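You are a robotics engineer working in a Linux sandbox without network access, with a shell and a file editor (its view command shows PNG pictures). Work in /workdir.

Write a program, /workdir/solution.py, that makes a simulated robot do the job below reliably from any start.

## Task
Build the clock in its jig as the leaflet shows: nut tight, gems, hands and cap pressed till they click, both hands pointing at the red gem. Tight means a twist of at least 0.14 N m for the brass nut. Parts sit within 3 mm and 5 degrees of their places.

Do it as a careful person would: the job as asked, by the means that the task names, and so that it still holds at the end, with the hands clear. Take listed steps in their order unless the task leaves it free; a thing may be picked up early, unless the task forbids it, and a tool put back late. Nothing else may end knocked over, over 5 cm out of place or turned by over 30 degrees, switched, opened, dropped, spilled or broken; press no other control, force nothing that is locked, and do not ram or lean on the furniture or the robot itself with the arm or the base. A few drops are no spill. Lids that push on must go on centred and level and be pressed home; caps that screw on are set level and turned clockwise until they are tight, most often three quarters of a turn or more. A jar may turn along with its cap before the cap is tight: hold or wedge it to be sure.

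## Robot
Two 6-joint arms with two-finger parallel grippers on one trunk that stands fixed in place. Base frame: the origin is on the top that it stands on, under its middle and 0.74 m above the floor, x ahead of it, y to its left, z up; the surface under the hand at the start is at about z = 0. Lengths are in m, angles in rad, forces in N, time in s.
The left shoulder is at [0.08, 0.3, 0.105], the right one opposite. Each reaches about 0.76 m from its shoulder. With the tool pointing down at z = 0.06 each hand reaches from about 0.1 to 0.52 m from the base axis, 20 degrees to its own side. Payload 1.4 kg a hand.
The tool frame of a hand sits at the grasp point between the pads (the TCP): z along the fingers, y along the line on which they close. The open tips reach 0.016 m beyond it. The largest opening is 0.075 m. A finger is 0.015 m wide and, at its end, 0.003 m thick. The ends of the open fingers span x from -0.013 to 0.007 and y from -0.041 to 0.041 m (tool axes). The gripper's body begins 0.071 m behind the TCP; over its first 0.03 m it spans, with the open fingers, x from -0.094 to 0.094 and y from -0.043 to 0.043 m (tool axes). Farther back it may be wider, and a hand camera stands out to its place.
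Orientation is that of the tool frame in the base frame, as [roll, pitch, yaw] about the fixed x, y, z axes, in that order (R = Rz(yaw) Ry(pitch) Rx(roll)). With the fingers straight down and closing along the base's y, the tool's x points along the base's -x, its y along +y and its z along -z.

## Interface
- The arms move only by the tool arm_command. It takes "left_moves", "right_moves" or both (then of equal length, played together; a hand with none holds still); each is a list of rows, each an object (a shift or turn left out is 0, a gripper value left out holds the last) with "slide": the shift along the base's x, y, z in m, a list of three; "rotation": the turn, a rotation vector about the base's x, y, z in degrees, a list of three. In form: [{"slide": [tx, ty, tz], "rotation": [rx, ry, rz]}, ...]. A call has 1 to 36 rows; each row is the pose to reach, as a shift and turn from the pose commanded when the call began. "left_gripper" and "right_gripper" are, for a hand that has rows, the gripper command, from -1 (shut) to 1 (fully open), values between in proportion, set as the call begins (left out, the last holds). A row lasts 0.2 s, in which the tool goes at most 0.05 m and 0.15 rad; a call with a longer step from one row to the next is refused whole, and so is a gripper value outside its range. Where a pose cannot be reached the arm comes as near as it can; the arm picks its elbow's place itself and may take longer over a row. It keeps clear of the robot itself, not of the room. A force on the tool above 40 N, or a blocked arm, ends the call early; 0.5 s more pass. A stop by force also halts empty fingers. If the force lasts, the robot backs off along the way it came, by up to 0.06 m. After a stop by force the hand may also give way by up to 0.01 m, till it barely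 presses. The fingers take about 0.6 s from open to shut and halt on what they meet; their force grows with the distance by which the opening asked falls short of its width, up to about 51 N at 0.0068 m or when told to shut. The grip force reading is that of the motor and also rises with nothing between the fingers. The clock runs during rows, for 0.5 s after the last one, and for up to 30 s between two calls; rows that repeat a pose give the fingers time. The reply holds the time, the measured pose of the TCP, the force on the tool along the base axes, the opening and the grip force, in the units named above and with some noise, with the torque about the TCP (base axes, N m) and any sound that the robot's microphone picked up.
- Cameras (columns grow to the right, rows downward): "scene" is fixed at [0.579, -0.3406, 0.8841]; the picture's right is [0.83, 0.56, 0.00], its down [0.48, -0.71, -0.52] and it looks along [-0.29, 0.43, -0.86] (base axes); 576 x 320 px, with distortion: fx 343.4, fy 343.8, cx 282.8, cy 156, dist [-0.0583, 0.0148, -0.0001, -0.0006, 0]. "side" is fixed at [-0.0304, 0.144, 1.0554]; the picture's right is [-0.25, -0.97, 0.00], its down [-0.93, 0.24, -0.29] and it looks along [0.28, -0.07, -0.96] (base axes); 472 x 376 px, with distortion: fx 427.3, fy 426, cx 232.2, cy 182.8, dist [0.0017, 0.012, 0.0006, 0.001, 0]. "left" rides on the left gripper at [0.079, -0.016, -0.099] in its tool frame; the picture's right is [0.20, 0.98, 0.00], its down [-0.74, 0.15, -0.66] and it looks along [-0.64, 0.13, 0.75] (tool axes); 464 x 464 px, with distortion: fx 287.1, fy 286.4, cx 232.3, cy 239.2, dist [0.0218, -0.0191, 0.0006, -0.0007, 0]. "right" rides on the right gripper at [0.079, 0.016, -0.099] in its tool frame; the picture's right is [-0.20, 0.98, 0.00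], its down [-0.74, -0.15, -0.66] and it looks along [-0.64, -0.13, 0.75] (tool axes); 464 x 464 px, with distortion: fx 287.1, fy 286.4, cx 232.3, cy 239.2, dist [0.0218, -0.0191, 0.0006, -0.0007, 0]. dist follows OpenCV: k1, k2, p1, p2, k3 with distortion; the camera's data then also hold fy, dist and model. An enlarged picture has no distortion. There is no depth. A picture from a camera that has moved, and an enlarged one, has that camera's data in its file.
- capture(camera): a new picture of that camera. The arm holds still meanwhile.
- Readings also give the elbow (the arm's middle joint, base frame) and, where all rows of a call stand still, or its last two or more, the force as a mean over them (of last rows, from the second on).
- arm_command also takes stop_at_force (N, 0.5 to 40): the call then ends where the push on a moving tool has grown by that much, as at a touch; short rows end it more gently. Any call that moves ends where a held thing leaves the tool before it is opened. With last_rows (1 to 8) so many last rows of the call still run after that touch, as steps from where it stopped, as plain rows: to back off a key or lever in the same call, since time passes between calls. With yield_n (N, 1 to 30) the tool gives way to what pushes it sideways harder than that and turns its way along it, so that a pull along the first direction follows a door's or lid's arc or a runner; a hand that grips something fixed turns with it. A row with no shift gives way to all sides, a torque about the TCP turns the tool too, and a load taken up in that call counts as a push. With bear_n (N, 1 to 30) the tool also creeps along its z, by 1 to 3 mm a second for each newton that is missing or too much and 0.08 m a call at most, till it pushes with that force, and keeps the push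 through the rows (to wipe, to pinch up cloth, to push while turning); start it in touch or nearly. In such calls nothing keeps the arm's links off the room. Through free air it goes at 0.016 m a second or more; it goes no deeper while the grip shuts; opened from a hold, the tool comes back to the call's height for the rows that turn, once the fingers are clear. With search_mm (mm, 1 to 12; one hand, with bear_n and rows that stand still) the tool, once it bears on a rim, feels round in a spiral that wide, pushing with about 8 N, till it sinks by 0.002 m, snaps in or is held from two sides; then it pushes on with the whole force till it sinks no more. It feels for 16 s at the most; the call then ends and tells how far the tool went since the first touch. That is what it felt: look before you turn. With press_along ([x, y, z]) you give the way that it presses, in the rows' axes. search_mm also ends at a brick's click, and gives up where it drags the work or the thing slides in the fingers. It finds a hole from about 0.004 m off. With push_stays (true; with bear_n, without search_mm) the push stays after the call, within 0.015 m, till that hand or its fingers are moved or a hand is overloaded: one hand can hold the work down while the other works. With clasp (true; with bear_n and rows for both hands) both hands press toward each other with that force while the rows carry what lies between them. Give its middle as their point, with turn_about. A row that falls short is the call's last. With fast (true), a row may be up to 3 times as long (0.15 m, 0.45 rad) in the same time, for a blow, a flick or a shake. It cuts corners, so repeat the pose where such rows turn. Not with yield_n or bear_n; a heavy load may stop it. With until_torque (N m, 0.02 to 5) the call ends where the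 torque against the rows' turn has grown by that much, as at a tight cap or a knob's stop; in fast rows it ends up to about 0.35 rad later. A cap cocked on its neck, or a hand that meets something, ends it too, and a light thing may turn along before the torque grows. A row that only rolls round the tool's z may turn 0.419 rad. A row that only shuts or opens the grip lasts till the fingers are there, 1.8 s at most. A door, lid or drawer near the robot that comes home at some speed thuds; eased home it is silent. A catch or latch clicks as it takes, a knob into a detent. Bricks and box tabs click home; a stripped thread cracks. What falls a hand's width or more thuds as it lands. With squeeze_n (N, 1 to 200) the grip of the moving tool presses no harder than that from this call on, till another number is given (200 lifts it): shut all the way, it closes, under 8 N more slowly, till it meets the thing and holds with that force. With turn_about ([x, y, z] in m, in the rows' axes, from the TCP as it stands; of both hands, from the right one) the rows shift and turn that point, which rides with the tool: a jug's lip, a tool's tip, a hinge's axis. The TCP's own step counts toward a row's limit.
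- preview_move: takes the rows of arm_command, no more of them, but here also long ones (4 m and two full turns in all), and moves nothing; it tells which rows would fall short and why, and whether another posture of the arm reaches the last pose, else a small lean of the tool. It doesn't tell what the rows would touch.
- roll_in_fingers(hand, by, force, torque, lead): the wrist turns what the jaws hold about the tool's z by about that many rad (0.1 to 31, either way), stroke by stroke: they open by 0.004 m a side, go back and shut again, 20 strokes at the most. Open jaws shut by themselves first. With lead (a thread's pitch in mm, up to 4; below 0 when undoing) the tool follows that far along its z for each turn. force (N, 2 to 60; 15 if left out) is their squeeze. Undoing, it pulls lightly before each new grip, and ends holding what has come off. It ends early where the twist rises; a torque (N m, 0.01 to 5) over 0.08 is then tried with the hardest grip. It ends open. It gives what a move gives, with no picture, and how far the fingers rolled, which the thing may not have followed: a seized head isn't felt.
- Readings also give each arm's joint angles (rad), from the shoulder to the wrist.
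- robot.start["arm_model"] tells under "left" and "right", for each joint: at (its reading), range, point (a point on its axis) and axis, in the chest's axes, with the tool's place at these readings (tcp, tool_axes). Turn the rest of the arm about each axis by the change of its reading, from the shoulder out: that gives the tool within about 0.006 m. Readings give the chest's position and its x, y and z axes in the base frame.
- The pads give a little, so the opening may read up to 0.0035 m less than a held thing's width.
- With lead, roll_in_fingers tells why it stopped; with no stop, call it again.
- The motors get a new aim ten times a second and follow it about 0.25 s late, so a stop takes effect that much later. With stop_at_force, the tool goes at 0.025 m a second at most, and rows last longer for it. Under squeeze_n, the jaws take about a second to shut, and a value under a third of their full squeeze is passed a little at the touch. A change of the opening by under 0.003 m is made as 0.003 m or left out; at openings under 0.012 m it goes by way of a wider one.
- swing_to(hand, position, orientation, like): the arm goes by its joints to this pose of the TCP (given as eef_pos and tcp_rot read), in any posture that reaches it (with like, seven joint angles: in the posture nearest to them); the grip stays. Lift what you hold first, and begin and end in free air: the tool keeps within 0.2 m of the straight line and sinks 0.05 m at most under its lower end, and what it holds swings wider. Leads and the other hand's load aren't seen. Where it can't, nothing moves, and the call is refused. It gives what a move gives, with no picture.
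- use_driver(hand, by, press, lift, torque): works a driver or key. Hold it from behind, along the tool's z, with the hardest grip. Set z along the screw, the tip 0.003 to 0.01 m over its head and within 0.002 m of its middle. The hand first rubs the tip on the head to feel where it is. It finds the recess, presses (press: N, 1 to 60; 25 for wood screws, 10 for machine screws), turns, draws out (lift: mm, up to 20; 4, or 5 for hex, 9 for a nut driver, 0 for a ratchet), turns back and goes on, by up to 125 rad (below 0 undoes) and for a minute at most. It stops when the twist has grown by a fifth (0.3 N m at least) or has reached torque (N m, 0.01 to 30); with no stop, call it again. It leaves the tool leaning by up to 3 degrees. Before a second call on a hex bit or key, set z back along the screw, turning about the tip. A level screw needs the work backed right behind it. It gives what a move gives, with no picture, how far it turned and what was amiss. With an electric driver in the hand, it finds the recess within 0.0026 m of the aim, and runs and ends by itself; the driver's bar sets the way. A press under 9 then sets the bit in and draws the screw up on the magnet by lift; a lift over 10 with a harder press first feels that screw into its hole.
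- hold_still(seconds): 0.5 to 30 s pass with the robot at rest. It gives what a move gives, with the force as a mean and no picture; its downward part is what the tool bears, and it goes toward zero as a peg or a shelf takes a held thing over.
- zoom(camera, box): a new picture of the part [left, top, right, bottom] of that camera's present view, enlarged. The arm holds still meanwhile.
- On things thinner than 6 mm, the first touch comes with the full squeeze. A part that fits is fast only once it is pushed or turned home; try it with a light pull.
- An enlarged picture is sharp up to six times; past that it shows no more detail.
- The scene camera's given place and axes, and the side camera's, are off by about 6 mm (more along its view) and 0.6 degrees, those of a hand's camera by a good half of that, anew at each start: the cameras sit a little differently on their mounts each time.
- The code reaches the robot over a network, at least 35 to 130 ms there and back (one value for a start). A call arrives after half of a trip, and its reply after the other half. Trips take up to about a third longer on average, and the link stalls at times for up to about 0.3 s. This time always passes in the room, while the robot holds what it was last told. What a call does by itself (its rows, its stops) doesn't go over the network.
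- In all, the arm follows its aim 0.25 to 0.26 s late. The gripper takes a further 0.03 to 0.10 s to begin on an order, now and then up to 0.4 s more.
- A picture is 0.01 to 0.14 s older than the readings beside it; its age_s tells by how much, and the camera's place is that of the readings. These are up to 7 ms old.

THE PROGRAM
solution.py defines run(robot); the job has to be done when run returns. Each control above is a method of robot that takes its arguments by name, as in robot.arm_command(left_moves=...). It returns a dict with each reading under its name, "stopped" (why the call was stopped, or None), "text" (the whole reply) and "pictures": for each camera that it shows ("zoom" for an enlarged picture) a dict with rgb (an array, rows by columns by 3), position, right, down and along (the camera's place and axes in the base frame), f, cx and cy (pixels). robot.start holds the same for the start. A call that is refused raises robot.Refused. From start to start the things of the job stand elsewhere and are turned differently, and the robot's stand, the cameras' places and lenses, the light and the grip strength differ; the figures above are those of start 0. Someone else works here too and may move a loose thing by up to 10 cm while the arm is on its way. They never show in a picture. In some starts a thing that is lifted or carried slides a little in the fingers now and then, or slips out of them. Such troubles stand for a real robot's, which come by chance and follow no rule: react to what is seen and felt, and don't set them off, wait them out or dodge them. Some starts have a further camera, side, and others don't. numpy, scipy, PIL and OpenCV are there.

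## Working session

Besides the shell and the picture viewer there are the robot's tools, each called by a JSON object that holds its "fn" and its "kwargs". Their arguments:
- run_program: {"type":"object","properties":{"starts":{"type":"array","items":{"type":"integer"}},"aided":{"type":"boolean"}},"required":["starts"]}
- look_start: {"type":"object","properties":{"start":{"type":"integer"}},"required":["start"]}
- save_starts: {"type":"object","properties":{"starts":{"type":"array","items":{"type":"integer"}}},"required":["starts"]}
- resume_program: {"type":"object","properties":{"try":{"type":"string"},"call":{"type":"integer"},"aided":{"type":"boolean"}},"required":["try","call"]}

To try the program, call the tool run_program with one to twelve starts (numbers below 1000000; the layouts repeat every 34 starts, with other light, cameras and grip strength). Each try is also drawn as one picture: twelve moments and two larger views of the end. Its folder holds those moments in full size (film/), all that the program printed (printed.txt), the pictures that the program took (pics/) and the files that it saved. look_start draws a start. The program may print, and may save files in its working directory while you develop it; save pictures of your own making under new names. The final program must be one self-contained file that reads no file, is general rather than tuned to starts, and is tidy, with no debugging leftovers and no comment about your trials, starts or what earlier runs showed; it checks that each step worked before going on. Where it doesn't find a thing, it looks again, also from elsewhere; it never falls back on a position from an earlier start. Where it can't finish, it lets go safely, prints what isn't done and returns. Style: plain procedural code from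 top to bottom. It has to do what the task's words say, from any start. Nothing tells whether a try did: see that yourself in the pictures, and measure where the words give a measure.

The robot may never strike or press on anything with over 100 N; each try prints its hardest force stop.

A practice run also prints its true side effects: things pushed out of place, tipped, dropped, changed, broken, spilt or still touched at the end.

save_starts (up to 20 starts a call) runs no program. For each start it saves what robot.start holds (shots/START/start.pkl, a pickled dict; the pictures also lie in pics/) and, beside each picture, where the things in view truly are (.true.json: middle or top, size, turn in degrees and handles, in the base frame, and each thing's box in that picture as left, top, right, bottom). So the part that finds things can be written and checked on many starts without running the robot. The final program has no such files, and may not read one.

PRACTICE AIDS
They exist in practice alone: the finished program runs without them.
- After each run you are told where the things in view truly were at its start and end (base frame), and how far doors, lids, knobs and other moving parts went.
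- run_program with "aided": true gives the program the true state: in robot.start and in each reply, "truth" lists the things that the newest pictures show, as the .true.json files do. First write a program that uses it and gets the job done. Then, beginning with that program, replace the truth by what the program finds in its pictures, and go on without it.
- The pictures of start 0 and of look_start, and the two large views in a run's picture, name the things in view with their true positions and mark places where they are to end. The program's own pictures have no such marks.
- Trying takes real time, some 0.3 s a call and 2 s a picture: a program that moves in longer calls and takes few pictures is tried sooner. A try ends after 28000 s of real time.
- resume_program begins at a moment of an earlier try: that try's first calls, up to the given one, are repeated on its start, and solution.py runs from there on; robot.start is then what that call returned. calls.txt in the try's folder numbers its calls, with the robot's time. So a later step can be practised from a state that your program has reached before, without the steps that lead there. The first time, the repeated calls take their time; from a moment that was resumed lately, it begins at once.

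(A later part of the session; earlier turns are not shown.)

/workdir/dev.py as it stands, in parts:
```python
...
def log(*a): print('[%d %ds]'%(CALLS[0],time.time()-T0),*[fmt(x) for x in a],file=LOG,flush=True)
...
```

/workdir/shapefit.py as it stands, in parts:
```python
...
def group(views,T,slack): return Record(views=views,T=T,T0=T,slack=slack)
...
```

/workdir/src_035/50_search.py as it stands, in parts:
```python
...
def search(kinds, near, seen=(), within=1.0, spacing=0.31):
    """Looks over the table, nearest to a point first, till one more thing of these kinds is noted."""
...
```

View /workdir/v/a.png

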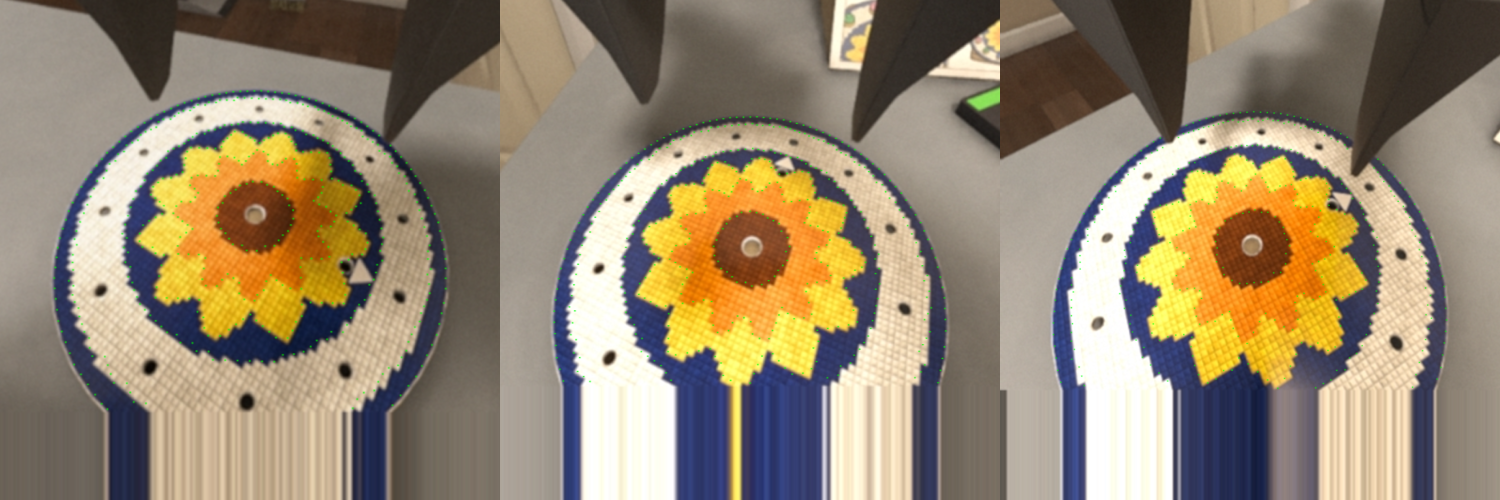

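```bash
cd /workdir && cat > z2.py <<'E'
import re,glob,collections,numpy as np,sys
D=collections.defaultdict(lambda: collections.defaultdict(list))
for f in sorted(glob.glob('runs/03[345]_*/log.txt')):
    r=f.split('/')[1]
    for l in open(f):
        m=re.search(r'\] (host \w+|in hand [a-z ]+?|inspect \w+ [a-z ]+?) (?:\(.*?\) )?q ([\d.]+)',l)
        if m:
            k=re.sub(r'(red|blue|green|pink) ','',m.group(1)); k=re.sub(r'left |right ','',k); D[k][r].append(float(m.group(2)))
        m=re.search(r'\] (watch \w+) ([\d.]+)',l)
        if m: D[m.group(1)][r].append(float(m.group(2)))
for k,v in sorted(D.items()):
    a=np.concatenate(list(v.values())); med=sorted((round(np.median(x),2),r) for r,x in v.items())
    print(k,len(a),np.percentile(a,[0,2,10,50]).round(2),[(float(m),r[2]+':'+r[9:]) for m,r in med[:4]])
E
python3 z2.py; cat src/60_plan.py
```

```text
host base 185 [0.39 0.43 0.46 0.51] [(0.47, '3:10'), (0.47, '5:41'), (0.48, '5:43'), (0.49, '3:31')]
host dial 1584 [0.29 0.4  0.44 0.53] [(0.41, '5:41'), (0.45, '3:10'), (0.45, '5:47'), (0.46, '3:16')]
in hand cap 72 [0.43 0.52 0.59 0.7 ] [(0.56, '3:4'), (0.64, '4:25'), (0.65, '5:37'), (0.66, '4:5')]
in hand gem 1348 [0.29 0.47 0.59 0.72] [(0.65, '3:30'), (0.68, '3:17'), (0.68, '3:3'), (0.68, '5:37')]
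in hand hour hand 61 [0.56 0.65 0.7  0.81] [(0.66, '3:4'), (0.74, '5:38'), (0.75, '5:47'), (0.75, '5:50')]
in hand minute hand 84 [0.18 0.25 0.51 0.76] [(0.56, '5:44'), (0.64, '4:22'), (0.66, '5:38'), (0.67, '3:4')]
in hand movement 77 [0.36 0.48 0.62 0.71] [(0.51, '3:25'), (0.62, '5:67'), (0.64, '4:33'), (0.64, '5:43')]
in hand nut 119 [0.5  0.6  0.65 0.79] [(0.68, '3:10'), (0.68, '3:15'), (0.68, '3:17'), (0.68, '3:4')]
in hand rubber washer 121 [0.45 0.6  0.71 0.76] [(0.64, '4:25'), (0.68, '4:11'), (0.71, '5:47'), (0.72, '5:41')]
in hand steel washer 125 [0.5  0.53 0.64 0.73] [(0.62, '5:47'), (0.65, '4:22'), (0.66, '5:43'), (0.67, '4:14')]
inspect cap 68 [0.43 0.52 0.57 0.68] [(0.54, '3:4'), (0.55, '4:18'), (0.62, '5:41'), (0.65, '4:26')]
inspect gem 683 [0.42 0.49 0.59 0.73] [(0.6, '3:30'), (0.61, '3:14'), (0.61, '3:4'), (0.63, '3:17')]
inspect hour hand 34 [0.6  0.63 0.68 0.74] [(0.65, '5:41'), (0.68, '5:50'), (0.7, '4:26'), (0.71, '3:9')]
inspect minute hand 59 [0.73 0.75 0.79 0.87] [(0.84, '5:41'), (0.84, '5:50'), (0.86, '4:21'), (0.86, '4:22')]
inspect movement 49 [0.58 0.61 0.64 0.7 ] [(0.58, '5:67'), (0.61, '5:47'), (0.62, '5:43'), (0.64, '3:10')]
inspect nut 42 [0.67 0.67 0.71 0.76] [(0.68, '5:47'), (0.71, '3:9'), (0.71, '4:24'), (0.72, '3:16')]
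inspect rubber washer 41 [0.81 0.81 0.82 0.83] [(0.82, '3:10'), (0.82, '3:14'), (0.82, '3:3'), (0.82, '4:11')]
inspect steel washer 34 [0.62 0.66 0.69 0.74] [(0.62, '5:41'), (0.68, '5:47'), (0.69, '3:16'), (0.69, '3:28')]
watch base 35 [0.4  0.42 0.43 0.46] [(0.4, '4:24'), (0.43, '3:9'), (0.43, '4:18'), (0.43, '4:26')]
watch dial 194 [0.42 0.45 0.47 0.59] [(0.46, '4:24'), (0.46, '5:41'), (0.47, '3:10'), (0.47, '4:18')]


# ---------------------------------------------------------------- choosing grasps

# Width between the pads, and how high over the part's underside the finger tips end, in mm; the squeeze in N.
GRIPS = {"movement": (8, 19, 200), "rubber washer": (24, -2.5, 7), "steel washer": (22, -2.5, 20), "nut": (22, 1, 200),
         "hour hand": (14, 2.4, 200), "minute hand": (14, 2.4, 200), "cap": (13, 2.2, 200), **dict.fromkeys(GEMS, (16, 2.3, 200))}
HOVER = 0.022
BLADE_IN_SIGHT = {"left": 5, "right": -5}  # degrees from straight ahead at which the camera sees a blade between the fingers

failed_picks = []


def width_of(kind):
    return GRIPS[kind][0] * MM


def open_gap(kind, spare=9):
    return width_of(kind) + (spare + 5 * (kind == "movement")) * MM


def grasp(kind, azimuth, lean, higher):
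    """A pose of the tool in the part's frame."""
    R = hand_turn(azimuth, lean)
    across, depth = 0.0, 3.5 * MM
    if abs(lean) < 38 * DEG:
        across = np.clip(8 * np.sin(lean), -3, 3) * MM
        depth = (waist(kind)[2] - GRIPS[kind][1] * MM - (6.25 * MM - abs(across)) * abs(np.sin(lean))) / np.cos(lean)
    return pose(R, waist(kind) - R @ [0.25 * MM + across, 0, 0.016 - depth + higher])


def strain(hand, T, rise, margin, care=7):
    """How awkward it is to hold T and to rise from it; infinite where the joints have less than margin left.

    care: how much it counts that the arm gets unsteady when it is stretched.
    """
    (q, low), (_, high) = joints_for(hand, T), joints_for(hand, shifted(T, rise * UP))
    room = min(low, high)
    stretched, cramped = np.linalg.norm((T[:3, 3] - ARM_BASE[hand])[:2]) - 0.44, 0.2 - np.linalg.norm(from_foot(T))
    return np.inf if room < margin else 2 * max(0.3 - room, 0) + 0.06 * abs(q[5]) + 0.15 * abs(q[4]) + care * max(stretched, 0) + 12 * max(cramped, 0)


def ways_to_pick(thing, room, rough):
    """Yields the grasps that can be reached, the easiest first. Rough ones take a tilted part as if it stood upright."""
    kind, T = thing.kind, thing.T
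    if kind not in POINTED:
        T = pose(turn(UP * np.arctan2(T[1, 2], T[0, 2])) @ turn([0, tilt_of(T), 0]), T[:3, 3])
    frame = by_waist(kind, np.eye(3), centre(thing) - 3 * MM * UP) if rough else T
    heights = (0, 1, 2, 4, 5) if rough else (0, 1, 2, 3) if "washer" in kind else (0, 1, 2)
    ways = []
    for azimuth in (-15, -5, 5, 15, 165, 180, 195) if "hand" in kind else range(0, 360, 15):
        for lean in range(-180, 180, 5):
            R = frame[:3, :3] @ hand_turn(azimuth * DEG, lean * DEG)
            if R[2, 2] < -np.cos(41 * DEG) and abs(R[2, 1]) < 0.2:
                G = frame @ grasp(kind, azimuth * DEG, lean * DEG, 0)
                for hand in HANDS:
                    cost = strain(hand, G, HOVER, 0.06) + abs(lean) * DEG + 0.3 * tilt_of(-R) + 3 * abs(R[2, 1])
                    if "hand" in kind:
                        cost += abs(lean) * DEG + 1.5 * abs(np.sin((azimuth + BLADE_IN_SIGHT[hand]) * DEG))
                    if np.linalg.norm((tool(hand) - G)[:3, 3]) < 0.05:
                        cost += 0.4 * np.linalg.norm(difference(tool(hand), G)[:3]) - 0.4
                    cost += 0.5 * sum(pick.hand == hand and np.linalg.norm(difference(pick.T, G) * [1, 1, 1, 20, 20, 20]) < 0.5 for pick in failed_picks)
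                    ways += [(cost + 0.4 * higher + 0.04 * (15 - spare), hand, azimuth, lean, higher, spare)
                             for higher in heights for spare in (15, 9, 6) if cost < np.inf]
    for cost, hand, azimuth, lean, higher, spare in sorted(ways):
        G, gap = frame @ grasp(kind, azimuth * DEG, lean * DEG, higher * MM), open_gap(kind, spare + 2 * rough)
        if fits(room, G, gap):
            yield Record(cost=cost, hand=hand, T=G, gap=gap, inside=inverse(G) @ T, lean=lean * DEG, rough=rough, higher=higher,
                         key=(hand, lean, azimuth * (rough or kind in POINTED)))


def way_to_set(hand, kind, inside, step, room, margin):
    """The easiest pose of the tool that puts the held part in one of the step's free seats, or None."""
    ways = []
    for seat in step.seats:
        for spin in [0] if kind in POINTED else range(0, 360, 10):
            spun = seat @ level((0, 0, 0), spin * DEG)
            T = step.host.T @ spun @ inverse(inside)
            ways.append(Record(cost=strain(hand, T, step.entry + 0.012, margin, 10 if kind in GEMS else 20), seat=seat, spun=spun, T=T))
    for way in sorted(ways, key=lambda way: way.cost):
        if way.cost < np.inf and fits(room, shifted(way.T, (step.drop + 4 * MM) * UP), open_gap(kind)):
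            return way
    return None


def free_spots(thing):
    """Free places that both arms reach, each with a cost. Gems and the cap go between the holes of the tray if they can."""
    def ranked(spots, margin):
        spots = spots[height_at(height_map(all_but(thing), margin), spots) < spots[:, 2] + MM]
        left, right = (np.linalg.norm(spots - ARM_BASE[hand], axis=1) for hand in HANDS)
        crowded = height_at(height_map(all_but(thing), 0.024), spots) > spots[:, 2] + MM
        chosen = []
        for spot in spots[np.argsort(np.maximum(left, right - 0.04) + np.maximum(0.18 - spots[:, 0], 0) + 0.04 * crowded)]:
            if len(chosen) < 6 and all(np.linalg.norm(spot - rest) > 0.035 for rest in chosen):
                chosen.append(spot)
        return [(0.05 * ((rank - thing.laid) % len(chosen)), spot) for rank, spot in enumerate(chosen)]

    on_table = ranked([0.29, 0.0, 0] + grid([0.15, 0.3, 0], 0.01), 0.04)
    if thing.kind not in TUMBLING or not all_of("tray"):
        return on_table
    on_tray = ranked(placed(the("tray").T, [(x * MM, y * MM, TRAY_TOP) for x in (-20, 20) for y in (-40, 0, 40)]), 0.012)
    return on_tray + [(cost + 6, spot) for cost, spot in on_table[:2]]


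def way_to_lay(hand, kind, inside, spots, room, margin):
    """A pose of the tool that lays the held part down in a way in which it rests, as upright as can be and handy for the left arm."""
    ways = []
    for lean in np.arange(-45, 46, 1.5) * DEG:
        leaned = hand_turn(0, lean) @ inside[:3, :3]
        tilt = tilt_of(leaned)
        unrest = np.abs(tilt - np.array(SMALL["red gem" if kind in GEMS else kind]) * DEG).min()
        for cost, spot in spots if unrest < (4 if kind in GEMS else 55 if "washer" in kind else 30) * DEG else ():
            for heading in bearing_of(hand, spot) + np.arange(-105, 106, 15) * DEG:
                R = turn(UP * heading) @ leaned
                ahead = yaw_of(R) if kind in POINTED else np.arctan2(-R[1, 2], -R[0, 2])
                unhandy = abs(wrap(ahead - bearing_of("left", spot))) * (0.6 if kind in POINTED else 0.3 * np.sin(tilt))
                ways.append((cost + 2 * tilt + 4 * unrest + 0.3 * abs(lean) + unhandy, spot, R))
    best = None
    for cost, spot, R in sorted(ways, key=lambda way: way[0]):
        if best and cost > best.cost:
            break
        T = by_waist(kind, R, spot * [1, 1, 0] + UP * waist_height(kind, R, spot[2], spot)) @ inverse(inside)
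        cost += strain(hand, T, HOVER, margin)
        if cost < (best.cost if best else np.inf) and height_at(room.fine, placed(T @ inside, corners_of(kind))).max() < spot[2] + MM:
            if fits(room, shifted(T, (3 if "washer" in kind else 1) * MM * UP), open_gap(kind)):
                best = Record(cost=cost, T=T)
    return best


def best_pick(thing, step, room, rough):
    """A grasp that takes the part straight to a seat, else one that lays it down handier, else None."""
    picks, best, endings, asked = [], None, {}, {}

    def allowed(pick):
        way = (pick.hand, *pick.T[:3, :3].round(2).flat)
        if way not in asked:
            asked[way] = is_allowed(pick.hand, pick.T)
        return asked[way]

    for pick in ways_to_pick(thing, room, rough):
        if best and pick.cost > best.total:
            break
        picks.append(pick)
        if abs(pick.lean) < 33 * DEG and thing.kind != "gem" and not rough:
            if pick.key not in endings:
                endings[pick.key] = way_to_set(pick.hand, thing.kind, pick.inside, step, room, 0.08)
            pick.total, pick.direct = pick.cost + (endings[pick.key].cost if endings[pick.key] else np.inf), True
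            if pick.total < (best.total if best else np.inf) and allowed(pick):
                best = pick
    if best and best.total < 1.6:
        return best
    spots, tried = free_spots(thing), set()
    for pick in picks:
        if pick.key not in tried and len(tried) < 8 and allowed(pick):
            tried.add(pick.key)
            laying = way_to_lay(pick.hand, thing.kind, pick.inside, spots, room, 0.06)
            total = 1.0 + rough + 2 * ("washer" in thing.kind) + 0.5 * (pick.cost + laying.cost) if laying else np.inf
            if total < (best.total if best else np.inf):
                best = Record(**{**vars(pick), "total": total, "direct": False})
    return best


def plan(thing, step):
    """The best grasp, asking less of it and of the room round the hand where there is none."""
    for margin in (10 * MM, 3 * MM):
        room = room_around(all_but(thing), margin)
        pick = best_pick(thing, step, room, False) or thing.kind in TUMBLING and best_pick(thing, step, room, True)
        if pick:
            return pick
    return None
```

```bash
cd /workdir && cat src/70_handle.py
```

```text
# ---------------------------------------------------------------- picking up and laying down

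STILL = [np.zeros(6)]
holding = {hand: None for hand in HANDS}
depth_errors = {hand: [] for hand in HANDS}  # how far from its true place the camera has seen a gripped part, in the tool frame


def gap_of(hand):
    return reading[hand + "_finger_gap"]


def set_gap(hand, gap, squeeze=200):
    return command(hand, STILL * 3, gap=gap, squeeze_n=squeeze)


def press(hand, force, search=None, rows=10):
    """Bears down, with a search after feeling round for a way in."""
    options = {"search_mm": search} if search else {}
    command(hand, STILL * (4 if search else rows), bear_n=force, press_along=[0, 0, -1], **options)


def span_of(kind):
    """The middle of the part in its own frame, and how far it reaches from there."""
    corners = corners_of(kind)
    middle = (corners.min(0) + corners.max(0)) / 2
    return middle, np.linalg.norm(corners - middle, axis=1).max()


def inspect(hand, thing):
    """Takes a close look at a resting part. Returns whether it is there."""
    (middle, span), floors = span_of(thing.kind), floor_map()
    for reach in (0.013, 0.026):
        view = close_up(hand, placed(thing.T, middle), span + reach + 0.003)
        found = examine(view, thing, reach, floors)
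        twins = [twin for twin in all_but(thing) if found and twin.kind in TUMBLING and np.linalg.norm(centre(twin) - centre(found)) < 0.011]
        if found and not any(twin.fixed for twin in twins):
            log("inspect", hand, found.kind, found.T, "q", found.quality, "s", found.score, "moved", (centre(found) - centre(thing)) / MM, "sunk", found.sunk / MM)
            if not (found.kind == "gem" and thing.kind in GEMS and tilt_of(found.T) > 45 * DEG):
                thing.kind = found.kind
            trim[hand] += found.sunk
            thing.T = shifted(found.T, found.sunk * UP)
            for twin in twins:
                forget(twin)
            return True
        log("inspect failed", thing.kind, found and (found.quality, found.score))
    return False


def look_alikes(kind):
    return [kind, "gem"] if kind in TUMBLING else [kind]


def look_for(thing, within):
    """Looks round the place where a part has gone from."""
    forget(thing)
    search(look_alikes(thing.kind), centre(thing), within=within)


def look_afresh(thing):
    """Forgets a part and its loose neighbours, and notes them anew from nearby."""
    for rest in loose(*SMALL):
        if np.linalg.norm(centre(rest) - centre(thing)) < 0.05:
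            forget(rest)
    look_for(thing, 0.08)


def look_for_fallen(thing):
    fallen.update(look_alikes(thing.kind))
    look_for(thing, 0.15)


def reach_for(hand, T):
    miss = difference(T, tool(hand))
    if np.linalg.norm(miss[3:]) > 0.015 or np.linalg.norm(miss[:3]) > 12 * DEG:
        park(partner(hand))
        travel(hand, T, holding[hand])
    settle(hand, T, 4 * MM, 4 * MM)


def shut_on(hand, kind, doubt):
    """Shuts gently, so that a part that is met badly doesn't shoot off, and then with the part's squeeze. Returns whether it is gripped."""
    hardest = GRIPS[kind][2]
    for squeeze in sorted({7, hardest}):
        set_gap(hand, 0.0, squeeze)
        log("gap", kind, squeeze, gap_of(hand) / MM)
        if not (-3.8 if squeeze == hardest else -2.4) * MM - doubt / 3 < gap_of(hand) - width_of(kind) < 1.5 * MM + doubt:
            return False
    return True


def come_down(hand, T):
    """Takes the fingers down round a part. Tips that meet the floor when they are nearly there rest on it lightly."""
    settle(hand, shifted(T, 0.012 * UP), 2 * MM, 5 * MM)
    try:
        return settle(hand, T, 1.6 * MM, 0.9 * MM)
    except Trouble:
        if np.linalg.norm((tool(hand) - T)[:3, 3]) > 4 * MM:
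            raise
    press(hand, 1)
    return True


def pick_up(thing, pick, step):
    """Grips and lifts the part. Returns how it is held, or None where it isn't as it was thought to be."""
    kind = thing.kind
    for _ in range(4):
        hand = pick.hand
        log("plan", kind, thing.T, hand, pick.T, "lean", pick.lean / DEG, "direct", pick.direct, "rough", pick.rough, pick.total, "gap", pick.gap / MM)
        if opening[hand] != pick.gap:
            set_gap(hand, pick.gap)
        reach_for(hand, shifted(pick.T, HOVER * UP))
        if not inspect(hand, thing):
            false_sightings.append(centre(thing))
            look_for(thing, 0.12)
            return None
        if kind in TUMBLING and centre(thing)[2] < TRAY_TOP:
            find_small([take(hand)])
            log("things", len(things))
        pick = plan(thing, step)
        if thing.kind != kind or pick is None:
            return None
        miss = difference(shifted(pick.T, HOVER * UP), tool(hand))
        if pick.hand == hand and np.linalg.norm(miss[3:]) < 9 * MM and np.linalg.norm(miss[:3]) < 12 * DEG:
            break
    else:
        return None
    if opening[hand] != pick.gap:
        set_gap(hand, pick.gap)
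    arrived = come_down(hand, pick.T)
    if arrived and pick.higher == 3:
        press(hand, 2)
    inside = inverse(tool(hand)) @ thing.T
    log("arrived", arrived, dm(difference(pick.T, tool(hand))))
    if not (arrived and shut_on(hand, kind, 2.5 * MM * pick.rough)):
        set_gap(hand, pick.gap)
        rise(hand, HOVER)
        return None
    squared = turn_onto(inside[:3, 2], inside[:3, 2] * [1, pick.rough, 1]) @ inside[:3, :3]
    holding[hand] = Record(hand=hand, thing=thing, pick=pick, direct=pick.direct, slid=False, error=np.median(depth_errors[hand] or [np.zeros(3)], axis=0),
                           inside=by_waist(kind, squared, placed(inside, waist(kind)) * [1, 0, 1]))
    rise(hand, HOVER)
    check_grip(holding[hand])
    return holding[hand]


def still_held(held):
    """The movement may also hang by the thinner parts of its shaft."""
    return gap_of(held.hand) > (0.5 * MM if held.thing.kind == "movement" else width_of(held.thing.kind) - 4.5 * MM)


def check_grip(held):
    """Looks how the part sits in the fingers now."""
    hand, kind = held.hand, held.thing.kind
    if not still_held(held):
        raise Trouble(f"the {kind} slipped out of the fingers")
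    if kind == "movement" and gap_of(hand) < 5.5 * MM and not held.slid:
        held.inside, held.direct, held.slid = held.inside @ pose(None, -0.02 * UP), False, True
        raise Trouble("the movement has slid down in the fingers")
    middle, span = span_of(kind)
    view = close_up(hand, placed(tool(hand) @ held.inside, middle), span + 0.008)
    expected = view.tool @ by_waist(kind, held.inside[:3, :3], (placed(held.inside, waist(kind)) + held.error) * [1, 0, 1])
    slack = [1 * DEG, 3 * DEG, 5 * DEG if kind in POINTED else 1 * DEG, 1.5 * MM, 0.15 * MM, 2 * MM]
    found = fit_small(view, kind, expected, slack, 1.2 * MM, view.tool[:3, :3])
    if found.quality < 0.5 or np.linalg.norm(centre(found) - placed(expected, waist(kind))) > 1.5 * MM:
        starts = [by_waist(kind, turn(view.tool[:3, 1] * tip * DEG) @ expected[:3, :3], placed(expected, waist(kind)) + view.tool[:3, :3] @ [x * MM, 0, z * MM])
                  for tip, x, z in ((0, -2.5, 0), (0, 2.5, 0), (0, 0, 2.5), (0, 0, -2.5), (-10, 0, 0), (10, 0, 0), (-22, 0, 0), (22, 0, 0))]
        starts += [T for _, T in overlay(view, kind, [expected] + starts[4:], 6 * MM)[:2]]
        others = [fit_small(view, kind, T, slack, 1.5 * MM, view.tool[:3, :3], expected) for T in starts]
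        found = max([found] + others, key=lambda found: found.quality + 0.2 * found.score - 12 * np.linalg.norm(centre(found) - placed(expected, waist(kind))))
    log("in hand", kind, "q", found.quality, "s", found.score, dm(difference(inverse(view.tool) @ found.T, held.inside)), placed(inverse(view.tool) @ found.T, waist(kind)) / MM)
    if found.quality > 0.35:
        held.inside = shifted(inverse(view.tool) @ found.T, -held.error)
    held.thing.T = view.tool @ held.inside


def let_go(held, height=HOVER):
    held.thing.T = tool(held.hand) @ held.inside
    holding[held.hand] = None
    set_gap(held.hand, open_gap(held.thing.kind))
    rise(held.hand, height)


def lay_down(held):
    """Sets the part down gently on a free spot, or else where it came from."""
    hand, thing = held.hand, held.thing
    room = room_around(all_but(thing))
    way = way_to_lay(hand, thing.kind, held.inside, free_spots(thing), room, 0.02) or held.pick
    log("lay", way.T, way.T @ held.inside)
    thing.laid += 1
    reach_for(hand, shifted(way.T, HOVER * UP))
    check_grip(held)
    settle(hand, shifted(way.T, 6 * MM * UP), 2.5 * MM, 2 * MM)
    press(hand, 2)
    log("laid", dm(difference(tool(hand), way.T)), tool(hand) @ held.inside, reading[hand + "_contact_force"])
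    let_go(held)
    if not inspect(hand, thing):
        look_for(thing, 0.12)


def find_another(kinds):
    """Searches the table. Where that shows nothing, the part may have been taken for something else, so it starts afresh."""
    near = the("base").T[:3, 3] + [-0.12, -0.05, 0]
    if search(kinds, near, surveyed if "movement" in kinds else ()):
        return
    false_sightings.clear()
    fallen.update(kinds)
    things[:] = [thing for thing in things if thing.fixed or thing.kind not in SMALL]
    if not search(kinds, near, spacing=0.26):
        raise Trouble(f"no {kinds[0]} was found")


def fetch(kind, step):
    """Finds a part of this kind and takes it so that it can go straight to a seat, laying it over if need be."""
    kinds = look_alikes(kind)
    for _ in range(10):
        if not loose(*kinds):
            find_another(kinds)
        plans = [(pick, thing) for thing in loose(*kinds) if (pick := plan(thing, step))]
        if not plans:
            false_sightings.append(centre(loose(*kinds)[0]))
            look_afresh(loose(*kinds)[0])
            continue
        pick, thing = min(plans, key=lambda entry: entry[0].total + 5 * (entry[1].kind != kind))
        try:
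            held = pick_up(thing, pick, step)
        finally:
            if not any(holding.values()):
                failed_picks.append(pick)
        if held and held.direct:
            return held
        if held:
            lay_down(held)
    raise Trouble(f"the {kind} could not be gripped")


def recover(keep):
    """After a mishap: lifts the hands, lays down what they hold unless it is to be kept, and looks for what fell."""
    for hand in HANDS:
        held = holding[hand]
        if held and not still_held(held):
            holding[hand], held.thing.T = None, tool(hand) @ held.inside
            set_gap(hand, open_gap(held.thing.kind))
        if tool(hand)[2, 3] < 0.11:
            rise(hand, 0.03)
        if held and not holding[hand]:
            look_for_fallen(held.thing)
        elif held and not (keep and held.direct):
            lay_down(held)
```

```bash
cd /workdir && cat src/72_install.py
```

```text
# ---------------------------------------------------------------- setting parts in

PUSH, SEARCH, TRIES, OVER_PIN = 28, 6, 6, 0.083
# Ever wider ways over a seat on which a part is rubbed to find its hole, in mm ahead and to the left.
STROKES = ([], [(3.5, 0), (-3.5, 0)], [(3.5, 2), (-3.5, 2), (-3.5, -2), (3.5, -2)])
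# The gap between the finger tips for pressing on a part, and the height of its top, in mm.
TOPS = {"rubber washer": (13, 4), "steel washer": (13, 2), "hour hand": (6, 8), "minute hand": (6, 8), "cap": (0, 12), **dict.fromkeys(GEMS, (0, 13.2))}

flaws = []


def move_jig(change):
    for thing in things:
        if thing.fixed:
            thing.T = change @ thing.T


def check_host(hand, host, least=0.2):
    """Takes the place of the base or the dial anew, as this hand's camera sees it from where it is."""
    view, shape = take(hand), SHAPES[host.kind]
    slack = [0.7 * DEG, 0.7 * DEG, 2 * DEG, 4 * MM, 4 * MM, 2.5 * MM]
    found = fit([view], shape, host.T, slack, 4 * MM)
    if found.quality < 0.5 or np.linalg.norm((found.T - host.T)[:3, 3]) > 3 * MM:
        starts = match(view, shape, [shifted(host.T, z * MM * UP) for z in (-4, 0, 4)], grid([0.014, 0.014, 0], 2 * MM), 2 * MM)
        found = max([found] + [fit([view], shape, T, slack, 2.5 * MM, expected=host.T) for _, T in starts[:2]], key=lambda found: found.quality)
    log("host", host.kind, "q", found.quality, dm(difference(found.T, host.T)))
    if found.quality < least:
        raise Trouble(f"the {hand} camera does not show the {host.kind}")
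    if host.fixed:
        move_jig(found.T @ inverse(host.T))
    host.T = found.T


def seat_of(step, height=0.0):
    return step.host.T @ step.spun @ pose(None, UP * height)


def offset_from_seat(held, step):
    return placed(inverse(seat_of(step)), (tool(held.hand) @ held.inside)[:3, 3])


def line_up(held, step):
    """Brings the part right over its seat, looking at both before each move. A ring gets a last look before it goes down."""
    near = False
    for looks in range(6):
        check_host(held.hand, step.host)
        check_grip(held)
        if held.thing.kind not in POINTED:
            step.spun = step.spun @ level((0, 0, 0), yaw_of(inverse(seat_of(step)) @ held.thing.T))
        off, askew = offset_from_seat(held, step), np.linalg.norm(difference(held.thing.T, seat_of(step))[:3])
        log("off", off / MM, askew / DEG)
        if near and np.hypot(*off[:2]) < (0.6 + 0.3 * looks) * MM:
            return
        near = np.hypot(*off[:2]) < 3.5 * MM and askew < 3 * DEG
        settle(held.hand, seat_of(step, step.entry + (3 if near else 8) * MM) @ inverse(held.inside), (0.9 if near else 1.8) * MM, 2 * MM)
        log("settled", offset_from_seat(held, step) / MM)
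        if near and not step.drop:
            return
    raise Trouble(f"the {held.thing.kind} could not be lined up")


def crooked(held):
    """Whether the gem sits askew between the pads."""
    return abs(held.inside[1, 2]) > np.sin(4 * DEG) or gap_of(held.hand) > width_of(held.thing.kind) - 0.6 * MM


def gauge_depth(held, step):
    """Stands the gem's stem on the dial beside its hole. The height at which it then shows tells how the camera misjudges distance."""
    hand = held.hand
    inward = -7 * MM * unit((seat_of(step) - step.host.T)[:3, 3] * [1, 1, 0])
    settle(hand, shifted(seat_of(step, step.entry + 4 * MM), inward) @ inverse(held.inside), 1.5 * MM, 2 * MM)
    press(hand, 3)
    check_host(hand, step.host)
    check_grip(held)
    sight = unit(placed(held.inside, waist(held.thing.kind)) - mount(hand)[:3, 3])
    too_high = np.clip(offset_from_seat(held, step)[2] - step.entry, -5 * MM, 5 * MM)
    log("gauge", hand, offset_from_seat(held, step) / MM, reading[hand + "_contact_force"])
    change = sight * too_high / (tool(hand)[2, :3] @ sight)
    held.inside, held.error = shifted(held.inside, -change), held.error + change
    if not crooked(held):
        depth_errors[hand].append(held.error)
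    rise(hand, 5 * MM)


def sink_to(held, step, height, force):
    """Lets the part down till it bears, feeling for the way if it does so too high."""
    for search in (None, None, SEARCH, None):
        press(held.hand, force, search)
        log("sunk to", offset_from_seat(held, step) / MM, reading[held.hand + "_contact_force"])
        if not still_held(held):
            break
        if offset_from_seat(held, step)[2] < height + 3.5 * MM:
            return
    raise Trouble(f"the {held.thing.kind} does not go down to its seat")


def clicked():
    """Whether the part has clicked home and has not popped out again."""
    heard = " ".join(sounds)
    return max(heard.rfind("snap"), heard.rfind("click")) > heard.rfind("pop")


def lower_movement(held, step):
    sink_to(held, step, 0.0, 6)


def thread_on(held, step, height):
    """Lowers a ring over the shaft to this height, and looks that it hasn't caught on the way."""
    follow(held.hand, [seat_of(step, height) @ inverse(held.inside)], 0.004)
    check_grip(held)
    log("ring at", offset_from_seat(held, step) / MM, tilt_of(held.thing.T) / DEG)
    if np.hypot(*offset_from_seat(held, step)[:2]) > 4.5 * MM or tilt_of(held.thing.T) > 15 * DEG:
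        held.direct = False
        raise Trouble(f"the {held.thing.kind} does not go over the shaft")


def lower_washer(held, step):
    """From the top of the thread the washer slides down by itself."""
    thread_on(held, step, step.drop)


def lower_nut(held, step):
    thread_on(held, step, 0.014)
    sink_to(held, step, step.drop, 3)


def rub(held, step, stroke):
    """Slides the part along the stroke and to the middle of its seat, under a light push."""
    ahead = unit(-tool(held.hand)[:3, 0] * [1, 1, 0])
    off = (tool(held.hand) @ held.inside - seat_of(step))[:3, 3] * [1, 1, 0]
    if np.linalg.norm(off) > 7 * MM or not still_held(held):
        raise Trouble(f"the {held.thing.kind} has skidded off its seat")
    way = [np.eye(4)]
    for x, y in stroke + [(0, 0)] * 3:
        way += between(way[-1], pose(None, (x * ahead + y * np.cross(UP, ahead)) * MM - off), 1.2 * MM, 1)
    command(held.hand, [difference(T, way[0]) for T in way[1:]], bear_n=5, press_along=[0, 0, -1])
    log("rubbed to", offset_from_seat(held, step) / MM, reading[held.hand + "_contact_force"])


def press_in(held, step):
    """Presses the part till it clicks, rubbing it over its seat while it doesn't. One that is in without a click is left there.

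    After the click some push is kept on, or the hand would pull the part out again as it springs back.
    """
    hand, entered = held.hand, max(step.entry - 3.5 * MM, 7.5 * MM)
    press(hand, 5)
    log("touched at", offset_from_seat(held, step) / MM, reading[hand + "_contact_force"])
    for stroke in STROKES:
        if stroke or np.hypot(*offset_from_seat(held, step)[:2]) > 0.9 * MM:
            rub(held, step, stroke)
        if not clicked() and offset_from_seat(held, step)[2] < entered:
            press(hand, PUSH)
            log("pressed to", offset_from_seat(held, step) / MM, reading[hand + "_contact_force"])
            press(hand, 7 if clicked() else 1, rows=5)
            log("relaxed to", offset_from_seat(held, step) / MM, reading[hand + "_contact_force"])
        if clicked():
            return
    check_host(hand, step.host)
    check_grip(held)
    log("no click at", offset_from_seat(held, step) / MM)
    on_pin = step.entry > 0.01 and offset_from_seat(held, step)[2] < entered
    if np.linalg.norm(offset_from_seat(held, step) / ([3 * MM, 3 * MM, 1] if on_pin else [1.7 * MM, 1.7 * MM, 5 * MM])) > 1:
        rise(hand, 5 * MM)
        if not clicked():
            raise Trouble(f"the {held.thing.kind} does not find its way in")
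        press(hand, 1)


def press_on_top(held, step, force):
    """Pushes the part down with the finger tips, which straddle the shaft where that stands out."""
    hand, (gap, top) = held.hand, TOPS[held.thing.kind]
    R = tool(hand)[:3, :3]
    lowest = [np.clip(-60 * R[2, 0], -5, 5) * MM, 0, 0.016]
    set_gap(hand, gap * MM)
    for height, allowed in ((0.018, 2 * MM), (0.008, 0.8 * MM)):
        settle(hand, pose(R, seat_of(step, top * MM + height)[:3, 3] - R @ lowest), allowed, 2 * MM)
    press(hand, force)
    log("pressed on top", placed(inverse(seat_of(step)), placed(tool(hand), lowest)) / MM, reading[hand + "_contact_force"])
    press(hand, 1, rows=5)
    rise(hand, 0.03)
    set_gap(hand, open_gap(held.thing.kind))


def lie_on_seat(held, step):
    """Looks how the part lies, in the frame of its seat. None where it isn't about on the seat."""
    hand, kind = held.hand, held.thing.kind
    check_host(hand, step.host)
    view = close_up(hand, seat_of(step)[:3, 3], span_of(kind)[1] + 0.02)
    starts = [seat_of(step, height) for height in (0, 4 * MM)]
    if "hand" in kind:
        turned = [seat_of(step, height * MM) @ level((0, 0, 0), yaw * DEG) for height in (0, 4, 8) for yaw in range(0, 360, 8)]
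        starts += [T for _, T in trace(view, kind, turned, 1.6 * MM)[:4]]
    found = max((fit_small(view, kind, T, [5 * DEG] * 3 + [2 * MM, 2 * MM, 3 * MM], 2 * MM) for T in starts), key=lambda found: found.quality)
    lies = inverse(seat_of(step)) @ found.T
    log("lies", kind, lies, found.quality, found.score)
    return lies if found.quality > 0.45 and np.hypot(*lies[:2, 3]) < 4 * MM else None


def lies_home(held, step):
    lies = lie_on_seat(held, step)
    return lies is not None and abs(lies[2, 3]) < 5.5 * MM and tilt_of(lies) < 9 * DEG


def movement_is_in(held, step):
    """Looks from where the hand is, and in doubt from higher up on either side."""
    return lies_home(held, step) or any(look_from_above(held.hand, seat_of(step)[:3, 3], aside * DEG) and lies_home(held, step) for aside in (40, -40))


def washer_is_down(held, step):
    if lies_home(held, step):
        return True
    press_on_top(held, step, 3)
    return lies_home(held, step)


def nut_is_on(held, step):
    """Feels for the nut on the thread."""
    hand = held.hand
    settle(hand, seat_of(step, step.drop) @ inverse(held.inside), 2 * MM, 2 * MM)
    set_gap(hand, 0.0, 10)
    there = still_held(held)
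    set_gap(hand, open_gap("nut"))
    rise(hand, 0.035)
    return there


def has_clicked(held, step):
    for _ in range(2):
        if not clicked() and lies_home(held, step):
            press_on_top(held, step, PUSH)
    log("placed", lies_home(held, step))
    return clicked()


def turn_on_shaft(held, step, lies):
    """Pinches the hub of a clock hand above its blade and turns it toward its place."""
    hand, R = held.hand, held.inside[:3, :3].T
    grip = pose(R, [0, 0, max(lies[2, 3], 0) + 4.2 * MM] - R @ [0, 0, 0.016])
    first, last = (seat_of(step) @ level((0, 0, 0), np.clip(share * yaw_of(lies), -0.5, 0.5)) @ grip for share in (0.5, -0.5))
    set_gap(hand, open_gap(held.thing.kind))
    settle(hand, shifted(first, 0.012 * UP), 1.5 * MM, 3 * MM)
    settle(hand, first, 1 * MM, 0.9 * MM)
    set_gap(hand, 0.0, 15)
    follow(hand, [last])
    set_gap(hand, open_gap(held.thing.kind))
    rise(hand, 0.03)


def points_at_twelve(held, step):
    """Turns a clock hand that has not clicked yet to the red gem and presses it. After the click it no longer turns."""
    for tries in range(5):
        set_gap(held.hand, 0.05)
        lies = lie_on_seat(held, step)
        if clicked() and lies is not None and abs(yaw_of(lies)) > 5 * DEG:
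            flaws.append(f"aiming the {held.thing.kind} at the red gem")
        if clicked() or lies is None:
            break
        if abs(yaw_of(lies)) > (2.5 + 0.5 * tries) * DEG:
            turn_on_shaft(held, step, lies)
        else:
            press_on_top(held, step, PUSH)
    return clicked()


def set_in(held, step, missed):
    """Takes the part to its seat, lets go and checks it. One that slips out over the seat may have dropped into it."""
    hand, thing = held.hand, held.thing
    way = way_to_set(hand, thing.kind, held.inside, step, room_around(all_but(thing)), 0.01)
    if way is None:
        held.direct = False
        raise Trouble(f"the {thing.kind} cannot reach its seat as it is held")
    step.spun = way.spun
    sounds.clear()
    reach_for(hand, shifted(way.T, (step.entry + 0.010) * UP))
    try:
        line_up(held, step)
        if thing.kind in GEMS and (len(depth_errors[hand]) < 3 or missed or crooked(held)):
            gauge_depth(held, step)
            line_up(held, step)
        step.lower(held, step)
    except Trouble as trouble:
        log("TROUBLE in set_in", trouble, still_held(held))
        if still_held(held) and not clicked():
            raise
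    let_go(held, max(OVER_PIN - placed(tool(hand), 0.016 * UP)[2], 0.0))
    thing.T = step.host.T @ way.seat
    if not step.is_home(held, step):
        look_for_fallen(thing)
        raise Trouble(f"the {thing.kind} is not home")
    thing.T, thing.fixed = step.host.T @ way.seat, True


def install(kind, step):
    """Sets a part of this kind in a free seat of the step, and tries again where that fails."""
    for attempt in range(TRIES):
        try:
            if attempt:
                recover(keep=attempt % 2 == 1)
            return set_in(holding["left"] or holding["right"] or fetch(kind, step), step, attempt > 0)
        except Trouble as trouble:
            print(f"{kind}: {trouble}")
            log("TROUBLE", kind, trouble)
    raise Trouble(f"the {kind} could not be set in")
```

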